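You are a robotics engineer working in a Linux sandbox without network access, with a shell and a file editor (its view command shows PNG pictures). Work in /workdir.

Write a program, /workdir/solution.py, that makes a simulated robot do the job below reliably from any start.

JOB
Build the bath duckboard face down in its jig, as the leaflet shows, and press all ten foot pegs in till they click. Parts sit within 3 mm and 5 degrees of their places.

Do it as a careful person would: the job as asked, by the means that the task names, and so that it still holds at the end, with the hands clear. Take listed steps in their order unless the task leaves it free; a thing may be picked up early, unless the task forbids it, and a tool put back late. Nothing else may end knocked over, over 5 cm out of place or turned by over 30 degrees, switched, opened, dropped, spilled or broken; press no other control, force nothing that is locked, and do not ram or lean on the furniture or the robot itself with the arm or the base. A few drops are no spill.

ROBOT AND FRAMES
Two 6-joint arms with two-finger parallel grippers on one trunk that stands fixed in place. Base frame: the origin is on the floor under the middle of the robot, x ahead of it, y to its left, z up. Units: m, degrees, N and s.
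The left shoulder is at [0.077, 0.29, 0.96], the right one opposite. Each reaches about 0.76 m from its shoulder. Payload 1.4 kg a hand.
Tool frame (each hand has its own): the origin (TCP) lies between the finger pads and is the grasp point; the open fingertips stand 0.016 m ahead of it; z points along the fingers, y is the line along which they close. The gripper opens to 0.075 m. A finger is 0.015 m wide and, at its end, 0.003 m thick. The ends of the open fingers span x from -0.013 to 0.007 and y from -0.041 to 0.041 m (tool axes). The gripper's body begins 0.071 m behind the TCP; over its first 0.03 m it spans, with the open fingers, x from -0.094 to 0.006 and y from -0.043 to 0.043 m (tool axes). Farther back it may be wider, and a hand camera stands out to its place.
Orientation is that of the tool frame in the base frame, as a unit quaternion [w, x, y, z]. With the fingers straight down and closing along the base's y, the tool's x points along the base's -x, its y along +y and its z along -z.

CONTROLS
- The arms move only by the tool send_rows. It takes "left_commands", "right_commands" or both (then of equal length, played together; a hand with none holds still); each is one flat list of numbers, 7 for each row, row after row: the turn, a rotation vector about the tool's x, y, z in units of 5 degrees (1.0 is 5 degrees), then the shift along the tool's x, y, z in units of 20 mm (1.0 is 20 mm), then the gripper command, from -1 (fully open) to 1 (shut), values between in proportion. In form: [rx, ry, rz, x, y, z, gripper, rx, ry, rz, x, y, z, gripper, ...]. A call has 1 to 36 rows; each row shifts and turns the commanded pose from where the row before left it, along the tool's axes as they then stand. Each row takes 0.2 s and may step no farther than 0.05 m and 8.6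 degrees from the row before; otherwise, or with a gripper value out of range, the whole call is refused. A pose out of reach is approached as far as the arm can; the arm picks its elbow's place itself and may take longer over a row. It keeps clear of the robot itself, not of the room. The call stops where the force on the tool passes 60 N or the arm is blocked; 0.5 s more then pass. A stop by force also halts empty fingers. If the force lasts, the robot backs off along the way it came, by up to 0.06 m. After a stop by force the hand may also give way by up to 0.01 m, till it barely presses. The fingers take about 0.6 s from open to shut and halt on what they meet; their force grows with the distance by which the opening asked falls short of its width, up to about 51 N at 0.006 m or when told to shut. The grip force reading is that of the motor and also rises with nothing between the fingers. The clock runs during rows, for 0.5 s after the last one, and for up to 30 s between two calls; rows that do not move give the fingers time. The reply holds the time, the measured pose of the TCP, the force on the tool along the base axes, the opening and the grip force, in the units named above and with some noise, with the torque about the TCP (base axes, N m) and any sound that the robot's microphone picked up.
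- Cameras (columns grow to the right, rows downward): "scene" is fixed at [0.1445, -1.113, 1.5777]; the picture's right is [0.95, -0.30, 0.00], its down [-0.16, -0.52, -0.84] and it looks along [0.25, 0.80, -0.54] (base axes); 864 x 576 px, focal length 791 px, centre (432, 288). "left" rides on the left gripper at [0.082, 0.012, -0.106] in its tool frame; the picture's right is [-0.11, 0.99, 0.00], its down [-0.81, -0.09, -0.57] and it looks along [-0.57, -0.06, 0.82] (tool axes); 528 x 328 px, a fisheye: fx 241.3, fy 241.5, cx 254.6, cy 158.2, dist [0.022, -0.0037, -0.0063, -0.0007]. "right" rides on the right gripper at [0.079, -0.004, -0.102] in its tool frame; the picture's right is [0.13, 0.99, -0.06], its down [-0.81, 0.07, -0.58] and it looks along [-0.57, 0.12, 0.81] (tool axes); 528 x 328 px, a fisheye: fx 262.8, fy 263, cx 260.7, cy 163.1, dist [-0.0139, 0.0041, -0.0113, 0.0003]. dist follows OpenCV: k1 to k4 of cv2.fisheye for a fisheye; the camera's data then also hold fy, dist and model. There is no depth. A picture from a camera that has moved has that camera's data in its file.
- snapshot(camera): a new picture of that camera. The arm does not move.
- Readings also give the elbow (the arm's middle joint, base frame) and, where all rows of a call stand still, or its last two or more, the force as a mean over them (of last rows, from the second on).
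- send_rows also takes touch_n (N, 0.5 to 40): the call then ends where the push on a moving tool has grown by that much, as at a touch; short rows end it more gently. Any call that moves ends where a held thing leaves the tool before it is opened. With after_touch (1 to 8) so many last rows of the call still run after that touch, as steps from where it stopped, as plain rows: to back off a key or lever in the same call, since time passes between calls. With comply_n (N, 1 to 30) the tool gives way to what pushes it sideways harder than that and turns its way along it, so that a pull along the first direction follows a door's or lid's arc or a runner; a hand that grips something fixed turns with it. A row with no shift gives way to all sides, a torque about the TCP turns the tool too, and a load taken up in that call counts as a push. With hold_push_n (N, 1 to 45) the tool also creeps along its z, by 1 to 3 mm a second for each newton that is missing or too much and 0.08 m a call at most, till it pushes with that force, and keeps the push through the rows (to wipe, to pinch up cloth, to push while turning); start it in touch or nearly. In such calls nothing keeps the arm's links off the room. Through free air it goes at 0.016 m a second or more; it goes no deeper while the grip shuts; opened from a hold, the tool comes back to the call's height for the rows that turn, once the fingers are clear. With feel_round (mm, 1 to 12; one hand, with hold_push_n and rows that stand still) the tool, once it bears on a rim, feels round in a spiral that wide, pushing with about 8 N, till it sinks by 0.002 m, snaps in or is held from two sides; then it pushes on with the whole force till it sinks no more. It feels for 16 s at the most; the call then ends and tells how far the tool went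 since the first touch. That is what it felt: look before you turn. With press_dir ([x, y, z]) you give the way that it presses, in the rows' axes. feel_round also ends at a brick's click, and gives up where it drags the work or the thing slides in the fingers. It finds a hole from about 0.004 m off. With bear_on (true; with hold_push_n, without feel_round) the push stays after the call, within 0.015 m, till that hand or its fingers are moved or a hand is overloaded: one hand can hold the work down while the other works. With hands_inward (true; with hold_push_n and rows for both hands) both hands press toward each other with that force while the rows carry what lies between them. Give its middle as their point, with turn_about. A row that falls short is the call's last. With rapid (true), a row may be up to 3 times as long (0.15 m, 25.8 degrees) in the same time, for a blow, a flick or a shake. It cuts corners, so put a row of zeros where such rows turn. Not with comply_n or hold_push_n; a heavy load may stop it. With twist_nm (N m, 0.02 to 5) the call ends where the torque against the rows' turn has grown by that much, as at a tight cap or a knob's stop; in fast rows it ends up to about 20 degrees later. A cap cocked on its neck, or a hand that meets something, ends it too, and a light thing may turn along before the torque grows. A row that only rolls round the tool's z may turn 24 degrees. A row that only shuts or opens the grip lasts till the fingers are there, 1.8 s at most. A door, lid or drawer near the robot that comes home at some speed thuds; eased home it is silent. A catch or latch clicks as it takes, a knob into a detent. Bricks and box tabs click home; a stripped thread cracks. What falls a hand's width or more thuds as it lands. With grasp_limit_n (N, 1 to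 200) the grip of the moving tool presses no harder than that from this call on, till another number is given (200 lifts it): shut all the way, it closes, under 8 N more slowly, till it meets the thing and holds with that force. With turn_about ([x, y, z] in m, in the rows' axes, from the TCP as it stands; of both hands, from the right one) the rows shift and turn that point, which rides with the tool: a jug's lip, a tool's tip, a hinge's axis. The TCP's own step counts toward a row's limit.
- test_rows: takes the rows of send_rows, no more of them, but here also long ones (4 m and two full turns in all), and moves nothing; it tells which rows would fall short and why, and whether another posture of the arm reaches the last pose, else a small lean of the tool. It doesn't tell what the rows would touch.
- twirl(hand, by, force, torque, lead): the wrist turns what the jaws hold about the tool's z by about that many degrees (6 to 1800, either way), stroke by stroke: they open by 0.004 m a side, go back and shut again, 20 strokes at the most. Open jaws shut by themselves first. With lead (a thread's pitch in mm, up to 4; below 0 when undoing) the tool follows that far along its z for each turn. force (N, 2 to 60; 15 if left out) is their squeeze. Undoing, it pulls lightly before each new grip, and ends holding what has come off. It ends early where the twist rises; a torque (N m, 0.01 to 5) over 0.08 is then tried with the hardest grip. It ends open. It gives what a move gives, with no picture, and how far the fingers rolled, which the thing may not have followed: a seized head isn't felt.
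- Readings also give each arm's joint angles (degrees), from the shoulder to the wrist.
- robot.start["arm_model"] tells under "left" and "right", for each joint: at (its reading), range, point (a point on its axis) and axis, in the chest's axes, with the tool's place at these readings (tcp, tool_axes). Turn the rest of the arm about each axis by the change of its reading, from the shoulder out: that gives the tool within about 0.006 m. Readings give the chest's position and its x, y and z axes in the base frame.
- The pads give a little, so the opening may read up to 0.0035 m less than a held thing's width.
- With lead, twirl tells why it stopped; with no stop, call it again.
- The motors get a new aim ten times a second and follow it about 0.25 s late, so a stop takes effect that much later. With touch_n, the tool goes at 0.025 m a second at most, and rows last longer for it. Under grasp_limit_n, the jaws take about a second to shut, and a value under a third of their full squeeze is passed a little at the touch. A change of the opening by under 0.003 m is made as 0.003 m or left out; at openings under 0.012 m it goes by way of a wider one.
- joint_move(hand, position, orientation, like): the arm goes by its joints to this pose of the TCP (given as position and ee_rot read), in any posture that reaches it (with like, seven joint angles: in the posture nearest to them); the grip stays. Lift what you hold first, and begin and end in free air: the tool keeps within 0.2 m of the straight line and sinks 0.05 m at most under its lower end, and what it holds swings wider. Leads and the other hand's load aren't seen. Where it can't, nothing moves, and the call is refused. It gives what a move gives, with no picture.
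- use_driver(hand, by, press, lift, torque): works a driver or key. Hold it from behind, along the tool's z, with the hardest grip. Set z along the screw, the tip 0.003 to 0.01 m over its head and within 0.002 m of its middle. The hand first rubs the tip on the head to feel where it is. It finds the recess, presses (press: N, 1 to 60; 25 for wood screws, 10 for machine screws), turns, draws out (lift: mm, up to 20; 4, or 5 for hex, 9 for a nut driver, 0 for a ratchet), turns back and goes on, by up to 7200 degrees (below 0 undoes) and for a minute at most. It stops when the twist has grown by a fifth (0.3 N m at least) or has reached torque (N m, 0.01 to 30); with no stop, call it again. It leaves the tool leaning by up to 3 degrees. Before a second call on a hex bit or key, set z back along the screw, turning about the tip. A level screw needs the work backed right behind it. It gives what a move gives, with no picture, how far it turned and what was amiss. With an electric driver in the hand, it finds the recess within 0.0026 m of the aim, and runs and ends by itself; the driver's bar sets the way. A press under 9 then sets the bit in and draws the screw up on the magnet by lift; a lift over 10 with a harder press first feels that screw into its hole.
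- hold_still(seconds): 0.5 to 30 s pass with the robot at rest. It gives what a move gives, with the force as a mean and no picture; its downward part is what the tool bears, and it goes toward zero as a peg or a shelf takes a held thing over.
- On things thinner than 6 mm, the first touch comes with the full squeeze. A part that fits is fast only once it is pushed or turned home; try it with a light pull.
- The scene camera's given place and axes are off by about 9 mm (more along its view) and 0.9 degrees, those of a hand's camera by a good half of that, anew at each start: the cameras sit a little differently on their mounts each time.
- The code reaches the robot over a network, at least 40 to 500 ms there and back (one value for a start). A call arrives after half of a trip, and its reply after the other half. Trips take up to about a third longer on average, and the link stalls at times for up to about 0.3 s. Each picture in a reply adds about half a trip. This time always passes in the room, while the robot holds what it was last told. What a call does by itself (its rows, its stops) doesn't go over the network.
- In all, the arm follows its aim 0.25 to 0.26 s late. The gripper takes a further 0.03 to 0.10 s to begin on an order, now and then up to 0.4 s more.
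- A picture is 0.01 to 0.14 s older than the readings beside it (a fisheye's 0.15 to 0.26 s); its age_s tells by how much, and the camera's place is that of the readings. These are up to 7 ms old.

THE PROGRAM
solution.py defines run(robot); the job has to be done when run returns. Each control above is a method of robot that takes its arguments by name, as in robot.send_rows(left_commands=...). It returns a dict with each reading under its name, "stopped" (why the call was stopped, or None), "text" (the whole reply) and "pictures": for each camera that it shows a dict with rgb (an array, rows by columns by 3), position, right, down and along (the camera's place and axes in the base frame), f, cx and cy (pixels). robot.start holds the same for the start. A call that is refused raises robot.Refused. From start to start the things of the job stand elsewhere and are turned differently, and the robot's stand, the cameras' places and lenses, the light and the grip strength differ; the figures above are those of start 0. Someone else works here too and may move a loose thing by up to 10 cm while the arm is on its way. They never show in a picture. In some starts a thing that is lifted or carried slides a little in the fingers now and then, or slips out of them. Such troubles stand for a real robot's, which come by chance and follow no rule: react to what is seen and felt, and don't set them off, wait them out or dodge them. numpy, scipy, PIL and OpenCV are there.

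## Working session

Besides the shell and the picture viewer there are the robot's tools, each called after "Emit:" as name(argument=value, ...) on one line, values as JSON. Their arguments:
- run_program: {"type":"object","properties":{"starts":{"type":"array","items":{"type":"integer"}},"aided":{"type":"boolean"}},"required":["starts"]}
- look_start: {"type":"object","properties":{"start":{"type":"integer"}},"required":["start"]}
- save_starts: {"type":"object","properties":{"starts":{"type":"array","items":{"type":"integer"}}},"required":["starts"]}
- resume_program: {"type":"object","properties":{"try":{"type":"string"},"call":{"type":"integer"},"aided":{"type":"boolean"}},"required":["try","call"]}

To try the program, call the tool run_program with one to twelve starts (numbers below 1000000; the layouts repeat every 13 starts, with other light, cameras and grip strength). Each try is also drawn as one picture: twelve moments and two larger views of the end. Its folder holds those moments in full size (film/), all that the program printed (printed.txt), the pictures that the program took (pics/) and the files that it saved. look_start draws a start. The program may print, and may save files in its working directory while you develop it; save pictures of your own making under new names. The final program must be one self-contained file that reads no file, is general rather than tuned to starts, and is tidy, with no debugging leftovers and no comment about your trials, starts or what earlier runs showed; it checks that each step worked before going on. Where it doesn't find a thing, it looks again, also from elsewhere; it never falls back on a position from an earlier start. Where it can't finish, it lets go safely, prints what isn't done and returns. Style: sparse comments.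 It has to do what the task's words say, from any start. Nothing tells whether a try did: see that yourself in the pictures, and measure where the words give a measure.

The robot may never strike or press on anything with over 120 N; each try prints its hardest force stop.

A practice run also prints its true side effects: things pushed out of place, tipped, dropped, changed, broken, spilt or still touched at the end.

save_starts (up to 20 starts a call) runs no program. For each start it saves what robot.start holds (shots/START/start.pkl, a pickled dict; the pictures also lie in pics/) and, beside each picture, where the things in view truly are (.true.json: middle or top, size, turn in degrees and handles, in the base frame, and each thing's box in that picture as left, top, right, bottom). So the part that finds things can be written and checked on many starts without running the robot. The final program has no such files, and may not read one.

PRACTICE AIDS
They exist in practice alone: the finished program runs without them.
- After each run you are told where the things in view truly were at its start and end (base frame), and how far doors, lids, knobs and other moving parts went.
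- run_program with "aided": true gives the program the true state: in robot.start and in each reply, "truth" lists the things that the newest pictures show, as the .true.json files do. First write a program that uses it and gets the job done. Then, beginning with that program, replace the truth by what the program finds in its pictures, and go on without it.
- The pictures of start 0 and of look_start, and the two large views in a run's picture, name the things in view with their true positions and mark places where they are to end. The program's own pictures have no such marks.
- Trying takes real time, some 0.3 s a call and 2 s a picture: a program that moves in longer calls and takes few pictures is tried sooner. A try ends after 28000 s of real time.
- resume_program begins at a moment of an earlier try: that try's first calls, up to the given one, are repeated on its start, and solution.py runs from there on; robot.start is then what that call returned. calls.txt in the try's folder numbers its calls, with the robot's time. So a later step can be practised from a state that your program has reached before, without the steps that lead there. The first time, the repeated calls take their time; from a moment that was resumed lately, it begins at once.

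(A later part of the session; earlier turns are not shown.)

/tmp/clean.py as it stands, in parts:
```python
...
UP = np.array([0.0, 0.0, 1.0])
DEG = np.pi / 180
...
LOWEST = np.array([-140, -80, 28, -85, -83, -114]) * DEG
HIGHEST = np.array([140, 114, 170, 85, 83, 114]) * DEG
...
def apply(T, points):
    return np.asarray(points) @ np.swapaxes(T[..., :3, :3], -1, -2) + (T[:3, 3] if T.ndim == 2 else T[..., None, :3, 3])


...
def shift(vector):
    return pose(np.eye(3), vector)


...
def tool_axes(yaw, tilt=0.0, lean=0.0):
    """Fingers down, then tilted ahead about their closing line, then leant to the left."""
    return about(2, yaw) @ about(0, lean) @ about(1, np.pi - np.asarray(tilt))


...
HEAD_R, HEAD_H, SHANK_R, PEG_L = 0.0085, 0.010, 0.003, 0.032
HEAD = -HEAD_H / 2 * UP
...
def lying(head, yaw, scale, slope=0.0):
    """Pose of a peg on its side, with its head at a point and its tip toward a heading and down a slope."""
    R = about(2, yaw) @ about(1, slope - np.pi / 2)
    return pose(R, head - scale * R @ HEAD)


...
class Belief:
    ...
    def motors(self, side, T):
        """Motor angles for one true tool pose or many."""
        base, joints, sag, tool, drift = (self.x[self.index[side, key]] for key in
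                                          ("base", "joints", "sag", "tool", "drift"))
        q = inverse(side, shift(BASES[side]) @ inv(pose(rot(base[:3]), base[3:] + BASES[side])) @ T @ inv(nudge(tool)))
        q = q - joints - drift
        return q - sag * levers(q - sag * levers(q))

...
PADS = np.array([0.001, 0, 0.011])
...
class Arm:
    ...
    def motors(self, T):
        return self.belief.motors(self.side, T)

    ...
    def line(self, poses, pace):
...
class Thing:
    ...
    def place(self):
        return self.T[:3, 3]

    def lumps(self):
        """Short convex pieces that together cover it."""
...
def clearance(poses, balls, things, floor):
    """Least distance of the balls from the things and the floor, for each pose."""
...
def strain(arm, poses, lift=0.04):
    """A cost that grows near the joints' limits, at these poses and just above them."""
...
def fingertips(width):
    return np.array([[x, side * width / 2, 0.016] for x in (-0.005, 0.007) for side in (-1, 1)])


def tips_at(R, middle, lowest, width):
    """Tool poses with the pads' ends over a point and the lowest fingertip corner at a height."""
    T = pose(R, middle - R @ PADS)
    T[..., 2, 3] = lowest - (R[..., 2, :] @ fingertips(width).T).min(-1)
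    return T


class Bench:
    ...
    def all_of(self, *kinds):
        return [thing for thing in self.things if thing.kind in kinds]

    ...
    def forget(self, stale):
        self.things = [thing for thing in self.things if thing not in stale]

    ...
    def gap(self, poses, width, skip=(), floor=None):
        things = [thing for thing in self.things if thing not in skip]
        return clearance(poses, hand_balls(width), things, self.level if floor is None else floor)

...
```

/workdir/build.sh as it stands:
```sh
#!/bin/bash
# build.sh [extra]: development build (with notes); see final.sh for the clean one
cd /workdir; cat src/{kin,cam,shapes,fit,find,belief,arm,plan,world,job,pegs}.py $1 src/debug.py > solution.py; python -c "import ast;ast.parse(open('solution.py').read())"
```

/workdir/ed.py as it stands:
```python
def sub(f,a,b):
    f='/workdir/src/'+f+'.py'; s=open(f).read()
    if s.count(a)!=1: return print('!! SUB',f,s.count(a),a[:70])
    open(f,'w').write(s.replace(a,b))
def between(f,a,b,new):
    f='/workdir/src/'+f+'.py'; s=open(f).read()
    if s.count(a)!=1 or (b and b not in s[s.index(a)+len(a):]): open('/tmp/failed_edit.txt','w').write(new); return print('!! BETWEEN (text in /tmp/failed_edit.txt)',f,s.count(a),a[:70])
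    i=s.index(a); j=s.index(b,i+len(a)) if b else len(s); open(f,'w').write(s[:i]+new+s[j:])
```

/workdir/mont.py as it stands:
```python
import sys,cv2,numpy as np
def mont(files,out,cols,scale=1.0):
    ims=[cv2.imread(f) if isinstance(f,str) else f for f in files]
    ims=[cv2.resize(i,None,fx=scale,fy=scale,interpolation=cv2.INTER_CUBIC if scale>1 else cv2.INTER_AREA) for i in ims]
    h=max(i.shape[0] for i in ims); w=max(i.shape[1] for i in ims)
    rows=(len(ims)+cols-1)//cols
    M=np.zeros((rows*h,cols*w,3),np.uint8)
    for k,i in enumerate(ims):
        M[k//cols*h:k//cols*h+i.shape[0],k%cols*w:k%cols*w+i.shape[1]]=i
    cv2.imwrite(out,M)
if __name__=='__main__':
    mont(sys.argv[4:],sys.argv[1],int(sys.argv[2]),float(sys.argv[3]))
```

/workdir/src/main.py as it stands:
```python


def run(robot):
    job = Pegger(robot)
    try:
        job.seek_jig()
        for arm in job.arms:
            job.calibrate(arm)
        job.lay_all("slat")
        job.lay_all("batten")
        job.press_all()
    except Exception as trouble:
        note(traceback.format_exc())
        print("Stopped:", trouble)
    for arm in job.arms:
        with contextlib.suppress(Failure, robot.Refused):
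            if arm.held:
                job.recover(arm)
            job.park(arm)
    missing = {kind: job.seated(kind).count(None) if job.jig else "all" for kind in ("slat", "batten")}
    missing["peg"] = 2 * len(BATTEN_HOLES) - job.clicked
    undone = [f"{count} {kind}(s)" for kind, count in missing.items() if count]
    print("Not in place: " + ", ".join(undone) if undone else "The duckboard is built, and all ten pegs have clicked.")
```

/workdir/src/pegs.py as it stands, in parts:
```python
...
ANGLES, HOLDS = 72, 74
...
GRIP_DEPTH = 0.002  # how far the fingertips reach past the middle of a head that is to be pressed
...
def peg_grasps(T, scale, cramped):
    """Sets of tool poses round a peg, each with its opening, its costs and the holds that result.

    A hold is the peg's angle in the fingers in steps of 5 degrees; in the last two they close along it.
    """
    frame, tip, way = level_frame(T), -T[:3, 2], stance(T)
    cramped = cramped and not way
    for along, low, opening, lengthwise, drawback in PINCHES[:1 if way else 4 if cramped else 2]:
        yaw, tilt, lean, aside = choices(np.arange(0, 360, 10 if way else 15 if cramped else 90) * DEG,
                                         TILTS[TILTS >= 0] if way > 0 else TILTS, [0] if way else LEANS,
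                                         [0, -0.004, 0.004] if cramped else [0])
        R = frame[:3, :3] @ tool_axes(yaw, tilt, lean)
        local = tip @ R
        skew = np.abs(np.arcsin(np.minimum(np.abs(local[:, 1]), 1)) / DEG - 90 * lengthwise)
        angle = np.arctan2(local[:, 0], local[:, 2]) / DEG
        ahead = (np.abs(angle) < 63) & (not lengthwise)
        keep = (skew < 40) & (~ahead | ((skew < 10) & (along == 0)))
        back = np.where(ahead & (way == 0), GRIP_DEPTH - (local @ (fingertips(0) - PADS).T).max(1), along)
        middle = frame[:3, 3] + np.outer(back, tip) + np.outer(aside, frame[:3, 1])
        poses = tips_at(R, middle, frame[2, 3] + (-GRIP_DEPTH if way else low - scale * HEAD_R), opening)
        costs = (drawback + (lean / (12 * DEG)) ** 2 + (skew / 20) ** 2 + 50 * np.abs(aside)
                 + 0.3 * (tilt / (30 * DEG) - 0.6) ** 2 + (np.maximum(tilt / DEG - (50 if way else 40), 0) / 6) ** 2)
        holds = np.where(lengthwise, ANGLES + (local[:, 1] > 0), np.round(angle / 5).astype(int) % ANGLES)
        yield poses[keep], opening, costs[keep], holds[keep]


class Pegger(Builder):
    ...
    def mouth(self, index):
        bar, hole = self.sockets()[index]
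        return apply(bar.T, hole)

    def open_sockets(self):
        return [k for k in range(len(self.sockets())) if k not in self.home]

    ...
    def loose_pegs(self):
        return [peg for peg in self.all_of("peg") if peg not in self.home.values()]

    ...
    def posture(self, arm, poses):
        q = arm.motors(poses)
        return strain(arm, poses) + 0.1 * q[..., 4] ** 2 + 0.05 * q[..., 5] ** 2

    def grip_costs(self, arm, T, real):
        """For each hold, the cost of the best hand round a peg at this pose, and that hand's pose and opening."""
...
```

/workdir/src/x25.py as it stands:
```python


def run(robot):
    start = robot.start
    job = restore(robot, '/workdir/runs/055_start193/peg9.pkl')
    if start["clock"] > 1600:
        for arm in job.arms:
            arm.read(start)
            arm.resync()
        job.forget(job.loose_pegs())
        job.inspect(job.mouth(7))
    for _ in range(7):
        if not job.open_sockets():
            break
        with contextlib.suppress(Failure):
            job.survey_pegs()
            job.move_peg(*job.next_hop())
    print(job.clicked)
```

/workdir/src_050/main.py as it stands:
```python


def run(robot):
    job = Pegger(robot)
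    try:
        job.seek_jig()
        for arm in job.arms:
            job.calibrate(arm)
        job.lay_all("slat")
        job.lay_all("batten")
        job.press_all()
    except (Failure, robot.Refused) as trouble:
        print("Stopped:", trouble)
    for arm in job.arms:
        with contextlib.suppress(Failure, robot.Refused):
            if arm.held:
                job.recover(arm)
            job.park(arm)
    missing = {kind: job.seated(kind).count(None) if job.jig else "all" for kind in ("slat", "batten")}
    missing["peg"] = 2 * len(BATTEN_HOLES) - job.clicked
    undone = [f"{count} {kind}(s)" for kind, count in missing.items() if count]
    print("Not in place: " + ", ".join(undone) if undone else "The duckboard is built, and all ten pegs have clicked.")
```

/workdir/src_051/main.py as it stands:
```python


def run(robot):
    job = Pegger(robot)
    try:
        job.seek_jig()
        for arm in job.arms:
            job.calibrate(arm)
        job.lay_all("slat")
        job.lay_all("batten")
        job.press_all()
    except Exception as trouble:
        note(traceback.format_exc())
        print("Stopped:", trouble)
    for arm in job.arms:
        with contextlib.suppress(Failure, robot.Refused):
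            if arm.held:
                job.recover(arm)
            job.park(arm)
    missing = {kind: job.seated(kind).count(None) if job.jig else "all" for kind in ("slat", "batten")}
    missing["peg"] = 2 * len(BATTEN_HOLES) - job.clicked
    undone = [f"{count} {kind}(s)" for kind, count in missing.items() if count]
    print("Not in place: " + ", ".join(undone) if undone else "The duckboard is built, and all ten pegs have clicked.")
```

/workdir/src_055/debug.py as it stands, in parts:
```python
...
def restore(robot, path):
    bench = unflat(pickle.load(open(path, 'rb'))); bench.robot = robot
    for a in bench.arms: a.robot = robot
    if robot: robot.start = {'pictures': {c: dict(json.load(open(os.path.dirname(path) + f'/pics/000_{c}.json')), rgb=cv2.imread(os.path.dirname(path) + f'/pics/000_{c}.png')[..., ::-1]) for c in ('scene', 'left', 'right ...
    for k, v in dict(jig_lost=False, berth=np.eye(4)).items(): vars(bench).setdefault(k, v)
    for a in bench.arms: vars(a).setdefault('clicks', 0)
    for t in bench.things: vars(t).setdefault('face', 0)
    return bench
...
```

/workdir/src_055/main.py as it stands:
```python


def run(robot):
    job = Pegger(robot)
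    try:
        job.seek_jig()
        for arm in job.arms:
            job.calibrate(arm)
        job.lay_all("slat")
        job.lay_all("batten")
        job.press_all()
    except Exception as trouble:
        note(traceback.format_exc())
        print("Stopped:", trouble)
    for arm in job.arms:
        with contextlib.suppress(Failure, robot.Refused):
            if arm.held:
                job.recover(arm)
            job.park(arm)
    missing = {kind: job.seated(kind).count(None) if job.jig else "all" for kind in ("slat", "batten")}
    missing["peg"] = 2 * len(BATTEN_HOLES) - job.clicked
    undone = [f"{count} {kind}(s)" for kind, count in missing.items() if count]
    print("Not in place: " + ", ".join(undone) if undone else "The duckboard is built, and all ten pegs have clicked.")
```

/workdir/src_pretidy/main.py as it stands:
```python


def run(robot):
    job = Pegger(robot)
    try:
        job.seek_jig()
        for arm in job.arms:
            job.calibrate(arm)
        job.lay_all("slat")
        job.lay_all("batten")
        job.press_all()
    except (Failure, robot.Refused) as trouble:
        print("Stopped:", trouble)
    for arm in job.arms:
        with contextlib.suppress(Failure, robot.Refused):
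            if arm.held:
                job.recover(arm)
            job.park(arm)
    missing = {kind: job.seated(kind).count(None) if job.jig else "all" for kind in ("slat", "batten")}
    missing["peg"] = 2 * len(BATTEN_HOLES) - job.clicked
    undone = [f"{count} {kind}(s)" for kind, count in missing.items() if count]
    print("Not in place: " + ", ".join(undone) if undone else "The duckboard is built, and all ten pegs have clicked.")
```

Emit:
run_program(starts=[204,205,206,207,208,209,210,211])

```text
start 204: the program ran to its end; ended at 2016 s after 618 calls; force stops 0; side effects: none; picture: runs/059_start204/film.png
truly, at the start (base frame, m): duckboard jig middle [0.559, 0.102, 0.754], turned -163.0 degrees; cypress slat middle [0.536, 0.286, 0.745], turned -173.0 degrees; cypress slat middle [0.538, 0.338, 0.745], turned -176.0 degrees; cypress slat middle [0.536, 0.396, 0.745], turned -177.0 degrees; cypress slat middle [0.531, 0.449, 0.745], turned -174.0 degrees; cypress slat middle [0.519, 0.502, 0.745], turned -172.0 degrees; notched batten middle [0.584, -0.081, 0.747], turned 104.0 degrees; notched batten middle [0.588, -0.145, 0.747], turned 100.0 degrees; foot peg middle [0.516, -0.199, 0.758], turned 69.0 degrees; foot peg middle [0.522, -0.245, 0.758], turned -104.0 degrees; foot peg middle [0.511, -0.301, 0.758], turned -12.0 degrees; foot peg middle [0.56, -0.193, 0.758], turned 80.0 degrees; foot peg middle [0.567, -0.238, 0.758], turned -58.0 degrees; foot peg middle [0.574, -0.284, 0.758], turned -96.0 degrees; foot peg middle [0.706, -0.238, 0.747], turned -31.0 degrees; foot peg middle [0.635, -0.302, 0.747], turned 169.0 degrees
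truly, at the end (base frame, m): duckboard jig middle [0.558, 0.102, 0.754], turned -163.0 degrees; cypress slat middle [0.546, 0.142, 0.755], turned -163.0 degrees; cypress slat middle [0.558, 0.102, 0.755], turned -163.0 degrees; cypress slat middle [0.57, 0.062, 0.755], turned -163.0 degrees; cypress slat middle [0.581, 0.023, 0.755], turned -163.0 degrees; cypress slat middle [0.534, 0.181, 0.755], turned -163.0 degrees; notched batten middle [0.619, 0.121, 0.767], turned -163.0 degrees; notched batten middle [0.496, 0.084, 0.767], turned -163.0 degrees; foot peg middle [0.595, 0.2, 0.771], turned 112.0 degrees; foot peg middle [0.496, 0.083, 0.77], turned -77.0 degrees; foot peg middle [0.52, 0.005, 0.77], turned 22.0 degrees; foot peg middle [0.472, 0.163, 0.771], turned 123.0 degrees; foot peg middle [0.484, 0.123, 0.77], turned -33.0 degrees; foot peg middle [0.508, 0.044, 0.77], turned -64.0 degrees; foot peg middle [0.698, -0.259, 0.745], turned -165.0 degrees; foot peg middle [0.631, 0.081, 0.771], turned 172.0 degrees
Not in place: 1 peg(s)

start 205: the program ran to its end; ended at 1479 s after 484 calls; force stops 0; side effects: none; picture: runs/059_start205/film.png
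truly, at the start (base frame, m): duckboard jig middle [0.533, 0.249, 0.759], turned -67.0 degrees; cypress slat middle [0.48, 0.435, 0.751], turned -173.0 degrees; cypress slat middle [0.427, 0.476, 0.751], turned -167.0 degrees; cypress slat middle [0.484, 0.553, 0.751], turned -174.0 degrees; cypress slat middle [0.468, 0.599, 0.751], turned -173.0 degrees; cypress slat middle [0.45, 0.657, 0.751], turned -175.0 degrees; notched batten middle [0.375, 0.177, 0.749], turned 5.0 degrees; notched batten middle [0.535, 0.029, 0.753], turned 96.0 degrees; foot peg middle [0.443, -0.036, 0.764], turned 64.0 degrees; foot peg middle [0.449, -0.081, 0.764], turned -83.0 degrees; foot peg middle [0.454, -0.127, 0.764], turned -8.0 degrees; foot peg middle [0.487, -0.031, 0.764], turned -81.0 degrees; foot peg middle [0.493, -0.076, 0.764], turned 70.0 degrees; foot peg middle [0.487, -0.143, 0.764], turned 41.0 degrees; foot peg middle [0.613, -0.054, 0.753], turned 147.0 degrees; foot peg middle [0.542, -0.144, 0.753], turned -95.0 degrees
truly, at the end (base frame, m): duckboard jig middle [0.533, 0.25, 0.759], turned -67.0 degrees; cypress slat middle [0.457, 0.218, 0.761], turned 113.0 degrees; cypress slat middle [0.607, 0.281, 0.761], turned -67.0 degrees; cypress slat middle [0.569, 0.266, 0.761], turned 113.0 degrees; cypress slat middle [0.532, 0.25, 0.761], turned 113.0 degrees; cypress slat middle [0.495, 0.234, 0.761], turned 113.0 degrees; notched batten middle [0.556, 0.192, 0.772], turned 113.0 degrees; notched batten middle [0.507, 0.308, 0.772], turned 113.0 degrees; foot peg middle [0.433, 0.276, 0.775], turned 115.0 degrees; foot peg middle [0.508, 0.308, 0.775], turned -35.0 degrees; foot peg middle [0.545, 0.324, 0.775], turned 53.0 degrees; foot peg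 middle [0.556, 0.192, 0.775], turned -48.0 degrees; foot peg middle [0.583, 0.34, 0.776], turned 125.0 degrees; foot peg middle [0.481, 0.16, 0.775], turned -11.0 degrees; foot peg middle [0.631, 0.223, 0.775], turned 135.0 degrees; foot peg middle [0.594, 0.208, 0.775], turned 132.0 degrees
The duckboard is built, and all ten pegs have clicked.

start 206: the program ran to its end; ended at 1392 s after 417 calls; force stops 0; side effects: none; picture: runs/059_start206/film.png
truly, at the start (base frame, m): duckboard jig middle [0.513, 0.11, 0.754], turned -90.0 degrees; cypress slat middle [0.521, 0.273, 0.746], turned 178.0 degrees; cypress slat middle [0.449, 0.328, 0.746], turned 3.0 degrees; cypress slat middle [0.503, 0.381, 0.746], turned -177.0 degrees; cypress slat middle [0.494, 0.437, 0.746], turned -174.0 degrees; cypress slat middle [0.498, 0.492, 0.746], turned -177.0 degrees; notched batten middle [0.469, -0.082, 0.748], turned -78.0 degrees; notched batten middle [0.34, 0.07, 0.74], turned 23.0 degrees; foot peg middle [0.437, -0.18, 0.758], turned -90.0 degrees; foot peg middle [0.439, -0.223, 0.758], turned -69.0 degrees; foot peg middle [0.441, -0.267, 0.758], turned 131.0 degrees; foot peg middle [0.48, -0.178, 0.758], turned -31.0 degrees; foot peg middle [0.482, -0.221, 0.758], turned -50.0 degrees; foot peg middle [0.484, -0.265, 0.758], turned 131.0 degrees; foot peg middle [0.632, -0.178, 0.747], turned -160.0 degrees; foot peg middle [0.654, -0.128, 0.747], turned 144.0 degrees
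truly, at the end (base frame, m): duckboard jig middle [0.511, 0.109, 0.754], turned -89.0 degrees; cypress slat middle [0.471, 0.109, 0.755], turned 91.0 degrees; cypress slat middle [0.588, 0.11, 0.755], turned 91.0 degrees; cypress slat middle [0.549, 0.11, 0.755], turned -89.0 degrees; cypress slat middle [0.51, 0.109, 0.755], turned 91.0 degrees; cypress slat middle [0.432, 0.108, 0.755], turned 91.0 degrees; notched batten middle [0.509, 0.169, 0.766], turned -89.0 degrees; notched batten middle [0.511, 0.048, 0.766], turned 91.0 degrees; foot peg middle [0.588, 0.17, 0.77], turned -52.0 degrees; foot peg middle [0.511, 0.048, 0.77], turned -50.0 degrees; foot peg middle [0.431, 0.169, 0.77], turned 171.0 degrees; foot peg middle [0.55, 0.049, 0.77], turned -17.0 degrees; foot peg middle [0.472, 0.048, 0.77], turned -31.0 degrees; foot peg middle [0.433, 0.048, 0.769], turned 155.0 degrees; foot peg middle [0.47, 0.169, 0.769], turned 151.0 degrees; foot peg middle [0.549, 0.17, 0.769], turned 129.0 degrees
The duckboard is built, and all ten pegs have clicked.

start 207: the program ran to its end; ended at 1554 s after 465 calls; force stops 0; side effects: none; picture: runs/059_start207/film.png
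truly, at the start (base frame, m): duckboard jig middle [0.528, 0.011, 0.754], turned -102.0 degrees; cypress slat middle [0.567, 0.183, 0.746], turned 168.0 degrees; cypress slat middle [0.587, 0.256, 0.746], turned 167.0 degrees; cypress slat middle [0.59, 0.306, 0.746], turned 166.0 degrees; cypress slat middle [0.604, 0.361, 0.746], turned -9.0 degrees; cypress slat middle [0.618, 0.417, 0.746], turned 166.0 degrees; notched batten middle [0.472, -0.152, 0.748], turned 78.0 degrees; notched batten middle [0.459, -0.191, 0.748], turned 75.0 degrees; foot peg middle [0.363, -0.228, 0.758], turned 57.0 degrees; foot peg middle [0.353, -0.271, 0.758], turned 22.0 degrees; foot peg middle [0.342, -0.315, 0.758], turned -66.0 degrees; foot peg middle [0.406, -0.238, 0.758], turned 146.0 degrees; foot peg middle [0.395, -0.282, 0.758], turned -34.0 degrees; foot peg middle [0.385, -0.325, 0.758], turned -14.0 degrees; foot peg middle [0.411, -0.394, 0.74], turned -29.0 degrees; foot peg middle [0.452, -0.402, 0.74], turned -154.0 degrees
truly, at the end (base frame, m): duckboard jig middle [0.527, 0.01, 0.754], turned -102.0 degrees; cypress slat middle [0.606, -0.006, 0.755], turned 78.0 degrees; cypress slat middle [0.566, 0.002, 0.755], turned 78.0 degrees; cypress slat middle [0.527, 0.011, 0.755], turned 78.0 degrees; cypress slat middle [0.488, 0.019, 0.755], turned -102.0 degrees; cypress slat middle [0.449, 0.026, 0.755], turned 78.0 degrees; notched batten middle [0.539, 0.071, 0.767], turned 78.0 degrees; notched batten middle [0.514, -0.05, 0.767], turned 78.0 degrees; foot peg middle [0.554, -0.059, 0.77], turned 72.0 degrees; foot peg middle [0.475, -0.042, 0.77], turned 45.0 degrees; foot peg middle [0.436, -0.035, 0.77], turned -32.0 degrees; foot peg middle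 [0.593, -0.067, 0.77], turned 161.0 degrees; foot peg middle [0.461, 0.087, 0.77], turned 11.0 degrees; foot peg middle [0.514, -0.05, 0.77], turned 16.0 degrees; foot peg middle [0.5, 0.08, 0.77], turned 166.0 degrees; foot peg middle [0.618, 0.055, 0.77], turned -146.0 degrees
The duckboard is built, and all ten pegs have clicked.

start 208: the program ran to its end; ended at 1416 s after 476 calls; force stops 0; side effects: none; picture: runs/059_start208/film.png
truly, at the start (base frame, m): duckboard jig middle [0.567, 0.061, 0.767], turned -85.0 degrees; cypress slat middle [0.37, 0.131, 0.751], turned -92.0 degrees; cypress slat middle [0.555, 0.273, 0.759], turned 180.0 degrees; cypress slat middle [0.533, 0.326, 0.759], turned 177.0 degrees; cypress slat middle [0.528, 0.405, 0.759], turned -180.0 degrees; cypress slat middle [0.534, 0.454, 0.759], turned -178.0 degrees; notched batten middle [0.54, -0.126, 0.761], turned 86.0 degrees; notched batten middle [0.46, -0.178, 0.761], turned -88.0 degrees; foot peg middle [0.464, -0.247, 0.772], turned -90.0 degrees; foot peg middle [0.466, -0.292, 0.772], turned 45.0 degrees; foot peg middle [0.467, -0.338, 0.772], turned -88.0 degrees; foot peg middle [0.509, -0.245, 0.772], turned 10.0 degrees; foot peg middle [0.51, -0.291, 0.772], turned -132.0 degrees; foot peg middle [0.512, -0.336, 0.772], turned 178.0 degrees; foot peg middle [0.664, -0.231, 0.76], turned 122.0 degrees; foot peg middle [0.629, -0.313, 0.76], turned -99.0 degrees
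truly, at the end (base frame, m): duckboard jig middle [0.566, 0.061, 0.767], turned -85.0 degrees; cypress slat middle [0.647, 0.069, 0.769], turned -85.0 degrees; cypress slat middle [0.525, 0.057, 0.769], turned 95.0 degrees; cypress slat middle [0.606, 0.065, 0.769], turned 95.0 degrees; cypress slat middle [0.566, 0.061, 0.769], turned 95.0 degrees; cypress slat middle [0.484, 0.053, 0.769], turned 95.0 degrees; notched batten middle [0.571, -0.002, 0.78], turned 95.0 degrees; notched batten middle [0.56, 0.124, 0.78], turned 95.0 degrees; foot peg middle [0.572, -0.002, 0.784], turned -73.0 degrees; foot peg middle [0.519, 0.12, 0.784], turned 84.0 degrees; foot peg middle [0.531, -0.006, 0.784], turned -49.0 degrees; foot peg middle [0.49, -0.01, 0.783], turned 40.0 degrees; foot peg middle [0.612, 0.002, 0.784], turned -105.0 degrees; foot peg middle [0.479, 0.116, 0.783], turned -127.0 degrees; foot peg middle [0.641, 0.131, 0.784], turned 176.0 degrees; foot peg middle [0.653, 0.006, 0.784], turned -147.0 degrees
The duckboard is built, and all ten pegs have clicked.

start 209: the program ran to its end; ended at 1575 s after 513 calls; force stops 0; side effects: none; picture: runs/059_start209/film.png
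truly, at the start (base frame, m): duckboard jig middle [0.559, -0.022, 0.755], turned 5.0 degrees; cypress slat middle [0.572, 0.154, 0.747], turned 175.0 degrees; cypress slat middle [0.56, 0.217, 0.747], turned -178.0 degrees; cypress slat middle [0.57, 0.28, 0.747], turned 1.0 degrees; cypress slat middle [0.571, 0.349, 0.747], turned 177.0 degrees; cypress slat middle [0.574, 0.393, 0.747], turned 178.0 degrees; notched batten middle [0.549, -0.164, 0.749], turned 93.0 degrees; notched batten middle [0.556, -0.234, 0.749], turned 96.0 degrees; foot peg middle [0.458, -0.279, 0.76], turned 37.0 degrees; foot peg middle [0.457, -0.323, 0.76], turned -92.0 degrees; foot peg middle [0.455, -0.367, 0.76], turned -35.0 degrees; foot peg middle [0.502, -0.28, 0.76], turned 60.0 degrees; foot peg middle [0.5, -0.324, 0.76], turned -176.0 degrees; foot peg middle [0.499, -0.368, 0.76], turned 89.0 degrees; foot peg middle [0.628, -0.397, 0.749], turned -9.0 degrees; foot peg middle [0.613, -0.321, 0.749], turned -91.0 degrees
truly, at the end (base frame, m): duckboard jig middle [0.558, -0.022, 0.755], turned 5.0 degrees; cypress slat middle [0.551, 0.057, 0.757], turned -175.0 degrees; cypress slat middle [0.566, -0.1, 0.757], turned 5.0 degrees; cypress slat middle [0.562, -0.061, 0.757], turned 6.0 degrees; cypress slat middle [0.558, -0.022, 0.757], turned -174.0 degrees; cypress slat middle [0.555, 0.017, 0.757], turned -174.0 degrees; notched batten middle [0.619, -0.016, 0.768], turned -175.0 degrees; notched batten middle [0.497, -0.028, 0.768], turned 5.0 degrees; foot peg middle [0.49, 0.051, 0.771], turned 67.0 degrees; foot peg middle [0.494, 0.011, 0.772], turned -61.0 degrees; foot peg middle [0.505, -0.106, 0.771], turned -22.0 degrees; foot peg middle [0.627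, -0.095, 0.772], turned 70.0 degrees; foot peg middle [0.623, -0.055, 0.771], turned -151.0 degrees; foot peg middle [0.497, -0.028, 0.771], turned 124.0 degrees; foot peg middle [0.612, 0.062, 0.771], turned 111.0 degrees; foot peg middle [0.619, -0.016, 0.771], turned -94.0 degrees
The duckboard is built, and all ten pegs have clicked.

start 210: the program ran to its end; ended at 1563 s after 491 calls; force stops 0; side effects: none; picture: runs/059_start210/film.png
truly, at the start (base frame, m): duckboard jig middle [0.552, -0.105, 0.76], turned -98.0 degrees; cypress slat middle [0.556, 0.065, 0.752], turned 166.0 degrees; cypress slat middle [0.572, 0.126, 0.752], turned 164.0 degrees; cypress slat middle [0.6, 0.183, 0.752], turned -15.0 degrees; cypress slat middle [0.618, 0.235, 0.752], turned 167.0 degrees; cypress slat middle [0.623, 0.284, 0.752], turned 166.0 degrees; notched batten middle [0.409, -0.242, 0.754], turned -118.0 degrees; notched batten middle [0.464, -0.326, 0.754], turned 76.0 degrees; foot peg middle [0.362, -0.36, 0.764], turned 61.0 degrees; foot peg middle [0.351, -0.404, 0.764], turned -104.0 degrees; foot peg middle [0.32, -0.444, 0.764], turned 119.0 degrees; foot peg middle [0.405, -0.371, 0.764], turned 71.0 degrees; foot peg middle [0.394, -0.415, 0.764], turned -19.0 degrees; foot peg middle [0.383, -0.459, 0.764], turned 108.0 degrees; foot peg middle [0.435, -0.513, 0.753], turned -73.0 degrees; foot peg middle [0.41, -0.542, 0.746], turned -137.0 degrees
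truly, at the end (base frame, m): duckboard jig middle [0.551, -0.106, 0.76], turned -98.0 degrees; cypress slat middle [0.63, -0.117, 0.761], turned -98.0 degrees; cypress slat middle [0.59, -0.111, 0.761], turned 82.0 degrees; cypress slat middle [0.551, -0.105, 0.761], turned -98.0 degrees; cypress slat middle [0.471, -0.094, 0.761], turned 82.0 degrees; cypress slat middle [0.511, -0.1, 0.761], turned 82.0 degrees; notched batten middle [0.541, -0.167, 0.773], turned -98.0 degrees; notched batten middle [0.559, -0.044, 0.773], turned 82.0 degrees; foot peg middle [0.502, -0.161, 0.776], turned 80.0 degrees; foot peg middle [0.582, -0.172, 0.776], turned -80.0 degrees; foot peg middle [0.462, -0.156, 0.776], turned 155.0 degrees; foot peg middle [0.542, -0.167, 0.776], turned 95.0 degrees; foot peg middle [0.519, -0.038, 0.776], turned 20.0 degrees; foot peg middle [0.48, -0.032, 0.776], turned 139.0 degrees; foot peg middle [0.599, -0.049, 0.776], turned 93.0 degrees; foot peg middle [0.639, -0.055, 0.776], turned 172.0 degrees
The duckboard is built, and all ten pegs have clicked.

start 211: the program ran to its end; ended at 1309 s after 423 calls; force stops 0; side effects: none; picture: runs/059_start211/film.png
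truly, at the start (base frame, m): duckboard jig middle [0.531, 0.046, 0.76], turned -89.0 degrees; cypress slat middle [0.541, 0.241, 0.752], turned 178.0 degrees; cypress slat middle [0.541, 0.295, 0.752], turned 175.0 degrees; cypress slat middle [0.554, 0.354, 0.752], turned 175.0 degrees; cypress slat middle [0.543, 0.417, 0.752], turned -7.0 degrees; cypress slat middle [0.551, 0.47, 0.752], turned 172.0 degrees; notched batten middle [0.514, -0.129, 0.754], turned 93.0 degrees; notched batten middle [0.483, -0.18, 0.754], turned -89.0 degrees; foot peg middle [0.398, -0.23, 0.764], turned 77.0 degrees; foot peg middle [0.394, -0.277, 0.764], turned -137.0 degrees; foot peg middle [0.391, -0.323, 0.764], turned -61.0 degrees; foot peg middle [0.444, -0.234, 0.764], turned -13.0 degrees; foot peg middle [0.44, -0.28, 0.764], turned -65.0 degrees; foot peg middle [0.436, -0.327, 0.764], turned -20.0 degrees; foot peg middle [0.585, -0.232, 0.753], turned 87.0 degrees; foot peg middle [0.505, -0.367, 0.753], turned -154.0 degrees
truly, at the end (base frame, m): duckboard jig middle [0.531, 0.045, 0.76], turned -89.0 degrees; cypress slat middle [0.615, 0.047, 0.761], turned 91.0 degrees; cypress slat middle [0.531, 0.046, 0.761], turned 91.0 degrees; cypress slat middle [0.489, 0.045, 0.761], turned 91.0 degrees; cypress slat middle [0.447, 0.044, 0.761], turned -89.0 degrees; cypress slat middle [0.573, 0.046, 0.761], turned 91.0 degrees; notched batten middle [0.53, 0.11, 0.773], turned 91.0 degrees; notched batten middle [0.532, -0.019, 0.773], turned -89.0 degrees; foot peg middle [0.616, -0.018, 0.777], turned 91.0 degrees; foot peg middle [0.573, -0.019, 0.777], turned -108.0 degrees; foot peg middle [0.532, -0.019, 0.777], turned -31.0 degrees; foot peg middle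 [0.488, 0.11, 0.777], turned 22.0 degrees; foot peg middle [0.446, 0.109, 0.777], turned -15.0 degrees; foot peg middle [0.49, -0.02, 0.777], turned 14.0 degrees; foot peg middle [0.572, 0.111, 0.776], turned 149.0 degrees; foot peg middle [0.613, 0.111, 0.777], turned 148.0 degrees
The duckboard is built, and all ten pegs have clicked.
```

```bash
cd /workdir; python sm.py 059 204 | tr '|' '\n' | tail -12 | cut -c1-130; grep -n "CHECKPOINT peg9" runs/059_start204/notes.txt; awk '/CHECKPOINT peg9/{f=1} f' runs/059_start204/notes.txt | grep -v "  jig\|slack\|refit block\| block " | cut -c1-130 | head -30; grep "found peg L \[\(69\|70\|71\)" runs/059_start204/notes.txt | head -5; grep routes runs/059_start204/notes.txt | sed -n '1p;8p'
```

```text
 c250 p77 Ur t35 l0 o32>1 w14 x1 snap19 z-0.4 
 c267 p80 Ur t35 l0 o32>2 w14 x2 snap22 z-0.2 
 c288 p83 Ur t35 l0 o32>3 w14 x1 snap22 z-1.2 
 c306 p86 Ur t40 l0 o32>4 w14 x1 snap19 z0.4 
 c323 p89 Ul t50 l0 o32>9 w14 x1 snap19 z-0.9 
 c345 p92 Lr t40 l0 o46>lay-by w29 
 c364 p94 Ll t-35 l0 o32>8 w14 x1 snap19 z-0.6 
 c382 p97 Lr t44 l8 o26>lay-by w0 FAILED the fingers did not close on the peg 0.00 
 c393 p99 Lr t19 l16 o32>lay-by w14 
 c410 p101 Ll t-35 l0 o32>6 w14 x1 snap15 z1.1 
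 c426 p104 Lr t36 l24 o20>lay-by w5 
 c444 p106 Ll t-35 l0 o32>5 w14 x1 snap15 z-0.3
577:c461 t1413 p109 CHECKPOINT peg9
c461 t1413 p109 CHECKPOINT peg9
c461 t1413 p109 routes [1000.0]
c465 t1434 p110 found peg L [684.3 -266.2 742.6] [0.99 -0.06 -0.16] 0.97 39
c467 t1440 p111 found peg L [682.9 -266.1 745.1] [0.98 -0.07 -0.16] 0.85 51
c467 t1440 p111 routes [1000.0]
c469 t1450 p112 found peg L [684.6 -263.3 742.8] [0.99 -0.10 -0.13] 0.95 41
c471 t1455 p113 found peg L [682.7 -265.4 743.7] [0.99 -0.08 -0.15] 0.80 48
c471 t1455 p113 routes [1000.0]
c473 t1464 p114 found peg L [683.6 -266.7 743.0] [0.99 -0.06 -0.13] 0.96 46
c475 t1469 p115 found peg L [681.3 -267.2 744.2] [0.98 -0.08 -0.16] 0.83 50
c475 t1469 p115 routes [1000.0]
c481 t1493 p118 found peg L [447.5 -46.5 758.7] [0.97 0.24 0.06] 0.77 46
c499 t1564 p126 found peg L [447.2 -46.4 758.6] [0.97 0.24 0.04] 0.77 46
c502 t1578 p127 found peg L [666.9 64.5 770.8] [0.32 -0.95 0.03] 0.73 38
c513 t1625 p131 found peg L [426.3 170.7 755.6] [-0.89 -0.45 -0.05] 0.86 37
c534 t1704 p139 found peg L [563.8 210.3 757.8] [-0.96 -0.27 -0.00] 0.77 35
c550 t1762 p146 found peg L [685.7 -267.7 742.8] [0.99 -0.06 -0.13] 0.97 39
c552 t1768 p147 found peg L [684.4 -265.8 743.6] [0.99 -0.07 -0.15] 0.63 38
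c552 t1768 p147 routes [1000.0]
c554 t1777 p148 found peg L [685.5 -264.4 742.8] [0.99 -0.09 -0.14] 0.98 40
c556 t1783 p149 found peg L [683.7 -266.7 742.7] [0.99 -0.06 -0.14] 0.63 38
c556 t1783 p149 routes [1000.0]
c558 t1792 p150 found peg L [684.7 -267.2 742.6] [0.99 -0.04 -0.14] 1.00 42
c562 t1802 p152 found peg L [686.3 -269.9 742.6] [0.99 -0.06 -0.15] 0.97 39
c564 t1808 p153 found peg L [684.0 -265.8 743.2] [0.99 -0.06 -0.14] 0.63 38
c564 t1808 p153 routes [1000.0]
c568 t1825 p155 found peg L [447.0 -46.3 758.6] [0.97 0.23 0.04] 0.78 47
c573 t1848 p157 found peg L [447.1 -46.4 758.5] [0.97 0.24 0.04] 0.78 47
c580 t1880 p159 found peg L [582.8 169.4 770.7] [-0.27 0.96 0.11] 0.86 31
c584 t1892 p161 found peg L [425.9 170.8 755.5] [-0.89 -0.45 -0.03] 0.76 35
c225 t668 p70 found peg L [692.9 -239.4 743.8] [0.85 -0.53 0.08] 0.98 59
c225 t668 p70 found peg L [700.8 -280.3 744.3] [-0.25 -0.97 0.07] 0.95 55
c227 t674 p71 found peg L [691.7 -240.4 746.6] [0.86 -0.51 0.04] 0.77 43
c229 t679 p72 found peg L [699.5 -280.0 746.4] [-0.23 -0.97 -0.02] 0.82 46
c233 t689 p74 routes [4.3 5.0 4.5 4.5 4.2 4.6 18.5 15.1 19.8 17.5]
c364 t1084 p94 routes [18.6 20.3 17.4 6.2]
```

```bash
cd /workdir && cat > t90.py <<'E'
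from dev import *
j=restore(None,'runs/059_start204/peg9.pkl')
print(j.level,[ (p.place.round(3),-p.T[:3,2].round(2)) for p in j.loose_pegs()], j.open_sockets(), j.snags)
p=j.loose_pegs()[0]
for arm in j.arms:
    for name,T,real in (('peg',p.T,True),('sock',shift(j.mouth(7)+HEAD_H*UP),False)):
        t,b=j.grip_costs(arm,T,real); print(arm.side,name,{k*5:round(t[k],1) for k in range(HOLDS) if np.isfinite(t[k])})
arm=j.arms[1]
for poses,opening,costs,holds in peg_grasps(p.T,j.scale,True):
    s=j.posture(arm,poses); a=np.isfinite(s); print(opening,len(poses),a.sum())
    if a.any():
        g=j.gap(poses[a],opening,[],min(apply(p.T,HEAD)[2]-HEAD_R,j.level)-.004); print(' gap',np.sort(g)[::-1][:5].round(4),'tilts',np.unique((np.arccos(-poses[a][:,2,2])/DEG).round()))
for tilt in range(10,75,5):
    T=tips_at(tool_axes(0.,tilt*DEG),apply(p.T,HEAD),j.level,0.03); print(tilt,(arm.motors(T)/DEG).round(),strain(arm,T))
print(LOWEST/DEG,HIGHEST/DEG)
E
python t90.py
```

```text
0.7383448463994665 [(array([ 0.678, -0.266,  0.744]), array([ 0.99, -0.07, -0.15]))] [7] [array([0.536 , 0.2831, 0.7509]), array([ 0.5853, -0.1485,  0.7525]), array([0.33  , 0.    , 0.7479]), array([ 0.6874, -0.2378,  0.7464])]
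left peg {}
left sock {30: np.float64(0.3), 35: np.float64(0.2), 40: np.float64(0.2), 45: np.float64(0.3), 50: np.float64(0.4), 55: np.float64(1.2), 60: np.float64(3.4)}
right peg {}
right sock {55: np.float64(7.3)}
0.032 3384 135
 gap [-0.0062 -0.0067 -0.0068 -0.0072 -0.0074] tilts [31. 34. 35. 36. 38. 40. 41. 42. 43. 45. 46. 47. 50. 52. 54. 55. 57. 58. 60. 61. 63.]
0.046 3960 169
 gap [-0.0125 -0.0125 -0.0125 -0.0125 -0.0125] tilts [24. 26. 28. 31. 34. 38. 42. 43. 46. 47. 50. 52. 54. 55. 57. 58. 60. 61. 63.]
0.02 3111 0
0.026 3960 276
 gap [-0.0075 -0.0075 -0.0075 -0.0077 -0.0078] tilts [22. 24. 25. 26. 28. 29. 31. 34. 38. 41. 42. 43. 46. 47. 50. 52. 54. 55. 57. 58. 60. 61. 63.]
10 [ 4. 86. 14. 68. -0.  6.] inf
15 [ 4. 86. 14. 63. -1.  6.] inf
20 [ 4. 86. 14. 58. -1.  6.] inf
25 [ 4. 86. 14. 52. -1.  6.] inf
30 [ 4. 86. 16. 46. -2.  6.] inf
35 [ 4. 72. 47. 24. -2.  6.] 0.13538103601383267
40 [ 4. 67. 60. 11. -2.  6.] 0.0
45 [ 4. 63. 69. -0. -3.  6.] 0.0
50 [  4.  61.  77. -11.  -3.   6.] 0.0
55 [  4.  60.  83. -21.  -3.   5.] 0.0
60 [  5.  60.  88. -31.  -4.   5.] 0.0
65 [  5.  61.  92. -41.  -4.   5.] 0.0
70 [  5.  63.  95. -51.  -4.   5.] 0.0
[-140.  -80.   28.  -85.  -83. -114.] [140. 114. 170.  85.  83. 114.]
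```

```bash
cd /workdir && cat > t91.py <<'E'
from dev import *
rng=np.random.default_rng(0); bad=[]; n=0; ims=[]
for r in ('059_start204','059_start208','059_start209','058_start200'):
    j=restore(None,f'runs/{r}/peg9.pkl'); j.forget(j.loose_pegs()); B=j.all_of('block')[0]; im=np.full((520,330,3),255,np.uint8)
    px=lambda p:(int((p[0]-.42)*1000),int((p[1]-B.place[1]+.14)*1000))
    for t in (B,j.jig):
        for l in t.lumps(): cv2.fillConvexPoly(im,cv2.convexHull(np.array([px(p) for p in l])),(200,200,200))
    k=0
    while k<70:
        T=lying(np.r_[B.place[:2]+rng.uniform([-.12,-.11],[.15,.3]),j.level+HEAD_R],rng.uniform(0,6.28),j.scale)
        balls=np.array([[0,0,-.002,.0075],[0,0,-.008,.0075],[0,0,-.018,.003],[0,0,-.029,.003]])
        g=clearance(T,balls,[B,j.jig],0)
        if not -0.003<g<0.012: continue
        k+=1; n+=1
        c=np.inf
        for arm in j.arms[::-1]:
            c=min(c,j.grip_costs(arm,T,True)[0].min())
            if c<np.inf: break
        col=(0,0,255) if c==np.inf else (0,160,0); cv2.circle(im,px(apply(T,HEAD)),5,col,-1); cv2.line(im,px(T[:3,3]),px(apply(T,j.tip)),col,2)
        if c==np.inf: bad.append(r)
    ims.append(im)
print(n,len(bad),collections.Counter(bad)); mont(ims,'v/a.png',4)
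E
time python t91.py; grep -n "solution\|exec" dev.py | head -3
cat > e17.py <<'E'
from ed import *
sub('pegs','''        keep = (skew < 40) & (~ahead | ((skew < 10) & (along == 0)))
        back = np.where(ahead & (way == 0), GRIP_DEPTH - (local @ (fingertips(0) - PADS).T).max(1), along)
''','''        fit_to_press = ahead & (along == 0)
        keep = skew < np.where(fit_to_press, 10, 40)
        back = np.where(fit_to_press & (way == 0), GRIP_DEPTH - (local @ (fingertips(0) - PADS).T).max(1), along)
''')
sub('pegs','''        costs = (drawback + (lean''','''        costs = (drawback * np.where(ahead, 8, 1) + (lean''')
E
python e17.py; ./build.sh src/main.py; time python t91.py; python t90.py | sed -n 4p
```

```text
280 2 Counter({'059_start204': 2})
3:    exec(open(f'/workdir/src/{f}.py').read())
Still running in the background as job /tmp/bash_jobs.1000/3f24f5518d60 (pid 17153).
real	7m0.704s
user	6m16.245s
sys	0m44.449s
```

```bash
cd /workdir && cat /tmp/bash_jobs.1000/3f24f5518d60/stdout | cut -c1-300
```

```text
280 2 Counter({'059_start204': 2})
3:    exec(open(f'/workdir/src/{f}.py').read())
280 2 Counter({'059_start204': 2})
right peg {310: np.float64(21.4), 315: np.float64(17.3), 320: np.float64(16.9), 325: np.float64(22.4)}
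```

```bash
cd /workdir && sed -e 's/055_start193/059_start204/' -e 's/> 1600/> 9999/' src/x25.py > src/x26.py && ./build.sh src/x26.py; for r in 047 049 050 051 053 054 055 058 059; do python sm.py $r $(ls -d runs/${r}_* | sed 's/.*start//') | tr '|' '\n' | grep -o " L[lr] t[-0-9]* l[-0-9]* o\(46\|20\|26\)>[a-z0-9-]* .\{0,25\}"; done | sort -k4,4 | awk '{printf "%s %s %s %s %s; ",$2,$3,substr($4,1,3),$5,substr($6,1,1)}'
```

```text
t35 l-8 o20 FAILED t; t35 l-8 o20 FAILED t; t35 l-8 o20 FAILED t; t35 l-8 o20 FAILED t; t36 l-24 o20 w5 ; t10 l-8 o20 w5 ; t10 l-8 o20 w5 ; t10 l-8 o20 w5 ; t10 l-8 o20 w5 ; t10 l8 o20 w5 ; t20 l-8 o20 w5 ; t20 l8 o20 FAILED t; t20 l8 o20 w5 ; t20 l8 o20 w5 ; t20 l8 o20 w5 ; t20 l8 o20 w5 ; t25 l-8 o20 w5 ; t25 l-8 o20 w5 ; t25 l8 o20 w5 ; t30 l8 o20 w12 ; t32 l24 o20 w5 ; t35 l0 o20 w5 ; t35 l8 o20 w5 ; t35 l8 o20 w5 ; t35 l8 o20 w6 ; t35 l8 o20 w6 ; t36 l24 o20 w5 ; t36 l24 o20 w6 ; t36 l24 o20 w6 ; t40 l0 o20 w5 ; t20 l-8 o26 w10 ; t20 l-8 o26 w8 ; t20 l-8 o26 w8 ; t20 l-8 o26 w8 ; t25 l-8 o26 w8 ; t25 l-8 o26 w8 ; t30 l-8 o26 w8 ; t30 l-8 o26 w8 ; t30 l-8 o26 w8 ; t30 l0 o26 w8 ; t30 l0 o26 w8 ; t30 l0 o26 w8 ; t30 l0 o26 w8 ; t30 l0 o26 w8 ; t30 l0 o26 w9 ; t30 l8 o26 w0 F; t30 l8 o26 w8 ; t30 l8 o26 w8 ; t30 l8 o26 w8 ; t30 l8 o26 w8 ; t33 l-16 o26 w0 F; t33 l-16 o26 w9 ; t35 l0 o26 w8 ; t35 l0 o26 w8 ; t35 l0 o26 w8 ; t35 l8 o26 w8 ; t40 l-8 o26 w8 ; t40 l0 o26 w8 ; t44 l8 o26 w0 F; t44 l8 o26 w8 ; t44 l8 o26 w9 ; t36 l-24 o46 w0 F; t20 l0 o46 w28 ; t25 l0 o46 w27 ; t25 l0 o46 w27 ; t25 l0 o46 w29 ; t25 l0 o46 w29 ; t30 l-8 o46 w5 ; t40 l0 o46 w29 ; t40 l0 o46 w29 ; t40 l0 o46 w29 ; t40 l0 o46 w29 ; t40 l0 o46 w30 ; 
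```

Emit:
resume_program(try="059_start204", call=461)

```text
start 204: the program ran to its end; ended at 1562 s after 41 calls; force stops 0; side effects: the hand isn't clear of db foot6; picture: runs/060_start204/film.png
truly, at the start (base frame, m): duckboard jig middle [0.559, 0.102, 0.754], turned -163.0 degrees; cypress slat middle [0.536, 0.286, 0.745], turned -173.0 degrees; cypress slat middle [0.538, 0.338, 0.745], turned -176.0 degrees; cypress slat middle [0.536, 0.396, 0.745], turned -177.0 degrees; cypress slat middle [0.531, 0.449, 0.745], turned -174.0 degrees; cypress slat middle [0.519, 0.502, 0.745], turned -172.0 degrees; notched batten middle [0.584, -0.081, 0.747], turned 104.0 degrees; notched batten middle [0.588, -0.145, 0.747], turned 100.0 degrees; foot peg middle [0.516, -0.199, 0.758], turned 69.0 degrees; foot peg middle [0.522, -0.245, 0.758], turned -104.0 degrees; foot peg middle [0.511, -0.301, 0.758], turned -12.0 degrees; foot peg middle [0.56, -0.193, 0.758], turned 80.0 degrees; foot peg middle [0.567, -0.238, 0.758], turned -58.0 degrees; foot peg middle [0.574, -0.284, 0.758], turned -96.0 degrees; foot peg middle [0.706, -0.238, 0.747], turned -31.0 degrees; foot peg middle [0.635, -0.302, 0.747], turned 169.0 degrees
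truly, at the end (base frame, m): duckboard jig middle [0.558, 0.102, 0.754], turned -163.0 degrees; cypress slat middle [0.546, 0.142, 0.755], turned -163.0 degrees; cypress slat middle [0.557, 0.102, 0.755], turned -163.0 degrees; cypress slat middle [0.57, 0.063, 0.755], turned -163.0 degrees; cypress slat middle [0.581, 0.023, 0.755], turned -163.0 degrees; cypress slat middle [0.533, 0.181, 0.755], turned -163.0 degrees; notched batten middle [0.619, 0.121, 0.767], turned -163.0 degrees; notched batten middle [0.496, 0.084, 0.767], turned -163.0 degrees; foot peg middle [0.595, 0.2, 0.771], turned 112.0 degrees; foot peg middle [0.496, 0.084, 0.77], turned -77.0 degrees; foot peg middle [0.52, 0.004, 0.77], turned 22.0 degrees; foot peg middle [0.472, 0.163, 0.771], turned 123.0 degrees; foot peg middle [0.484, 0.123, 0.77], turned -33.0 degrees; foot peg middle [0.508, 0.044, 0.77], turned -64.0 degrees; foot peg middle [0.619, 0.121, 0.77], turned -32.0 degrees; foot peg middle [0.631, 0.081, 0.771], turned 172.0 degrees
10
```

```bash
cd /workdir; python final.py /tmp/clean.py && ./build.sh src/main.py
```

```text
unused set()
undefined set()
2171 lines; over 120: 0 over 130: 0
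```

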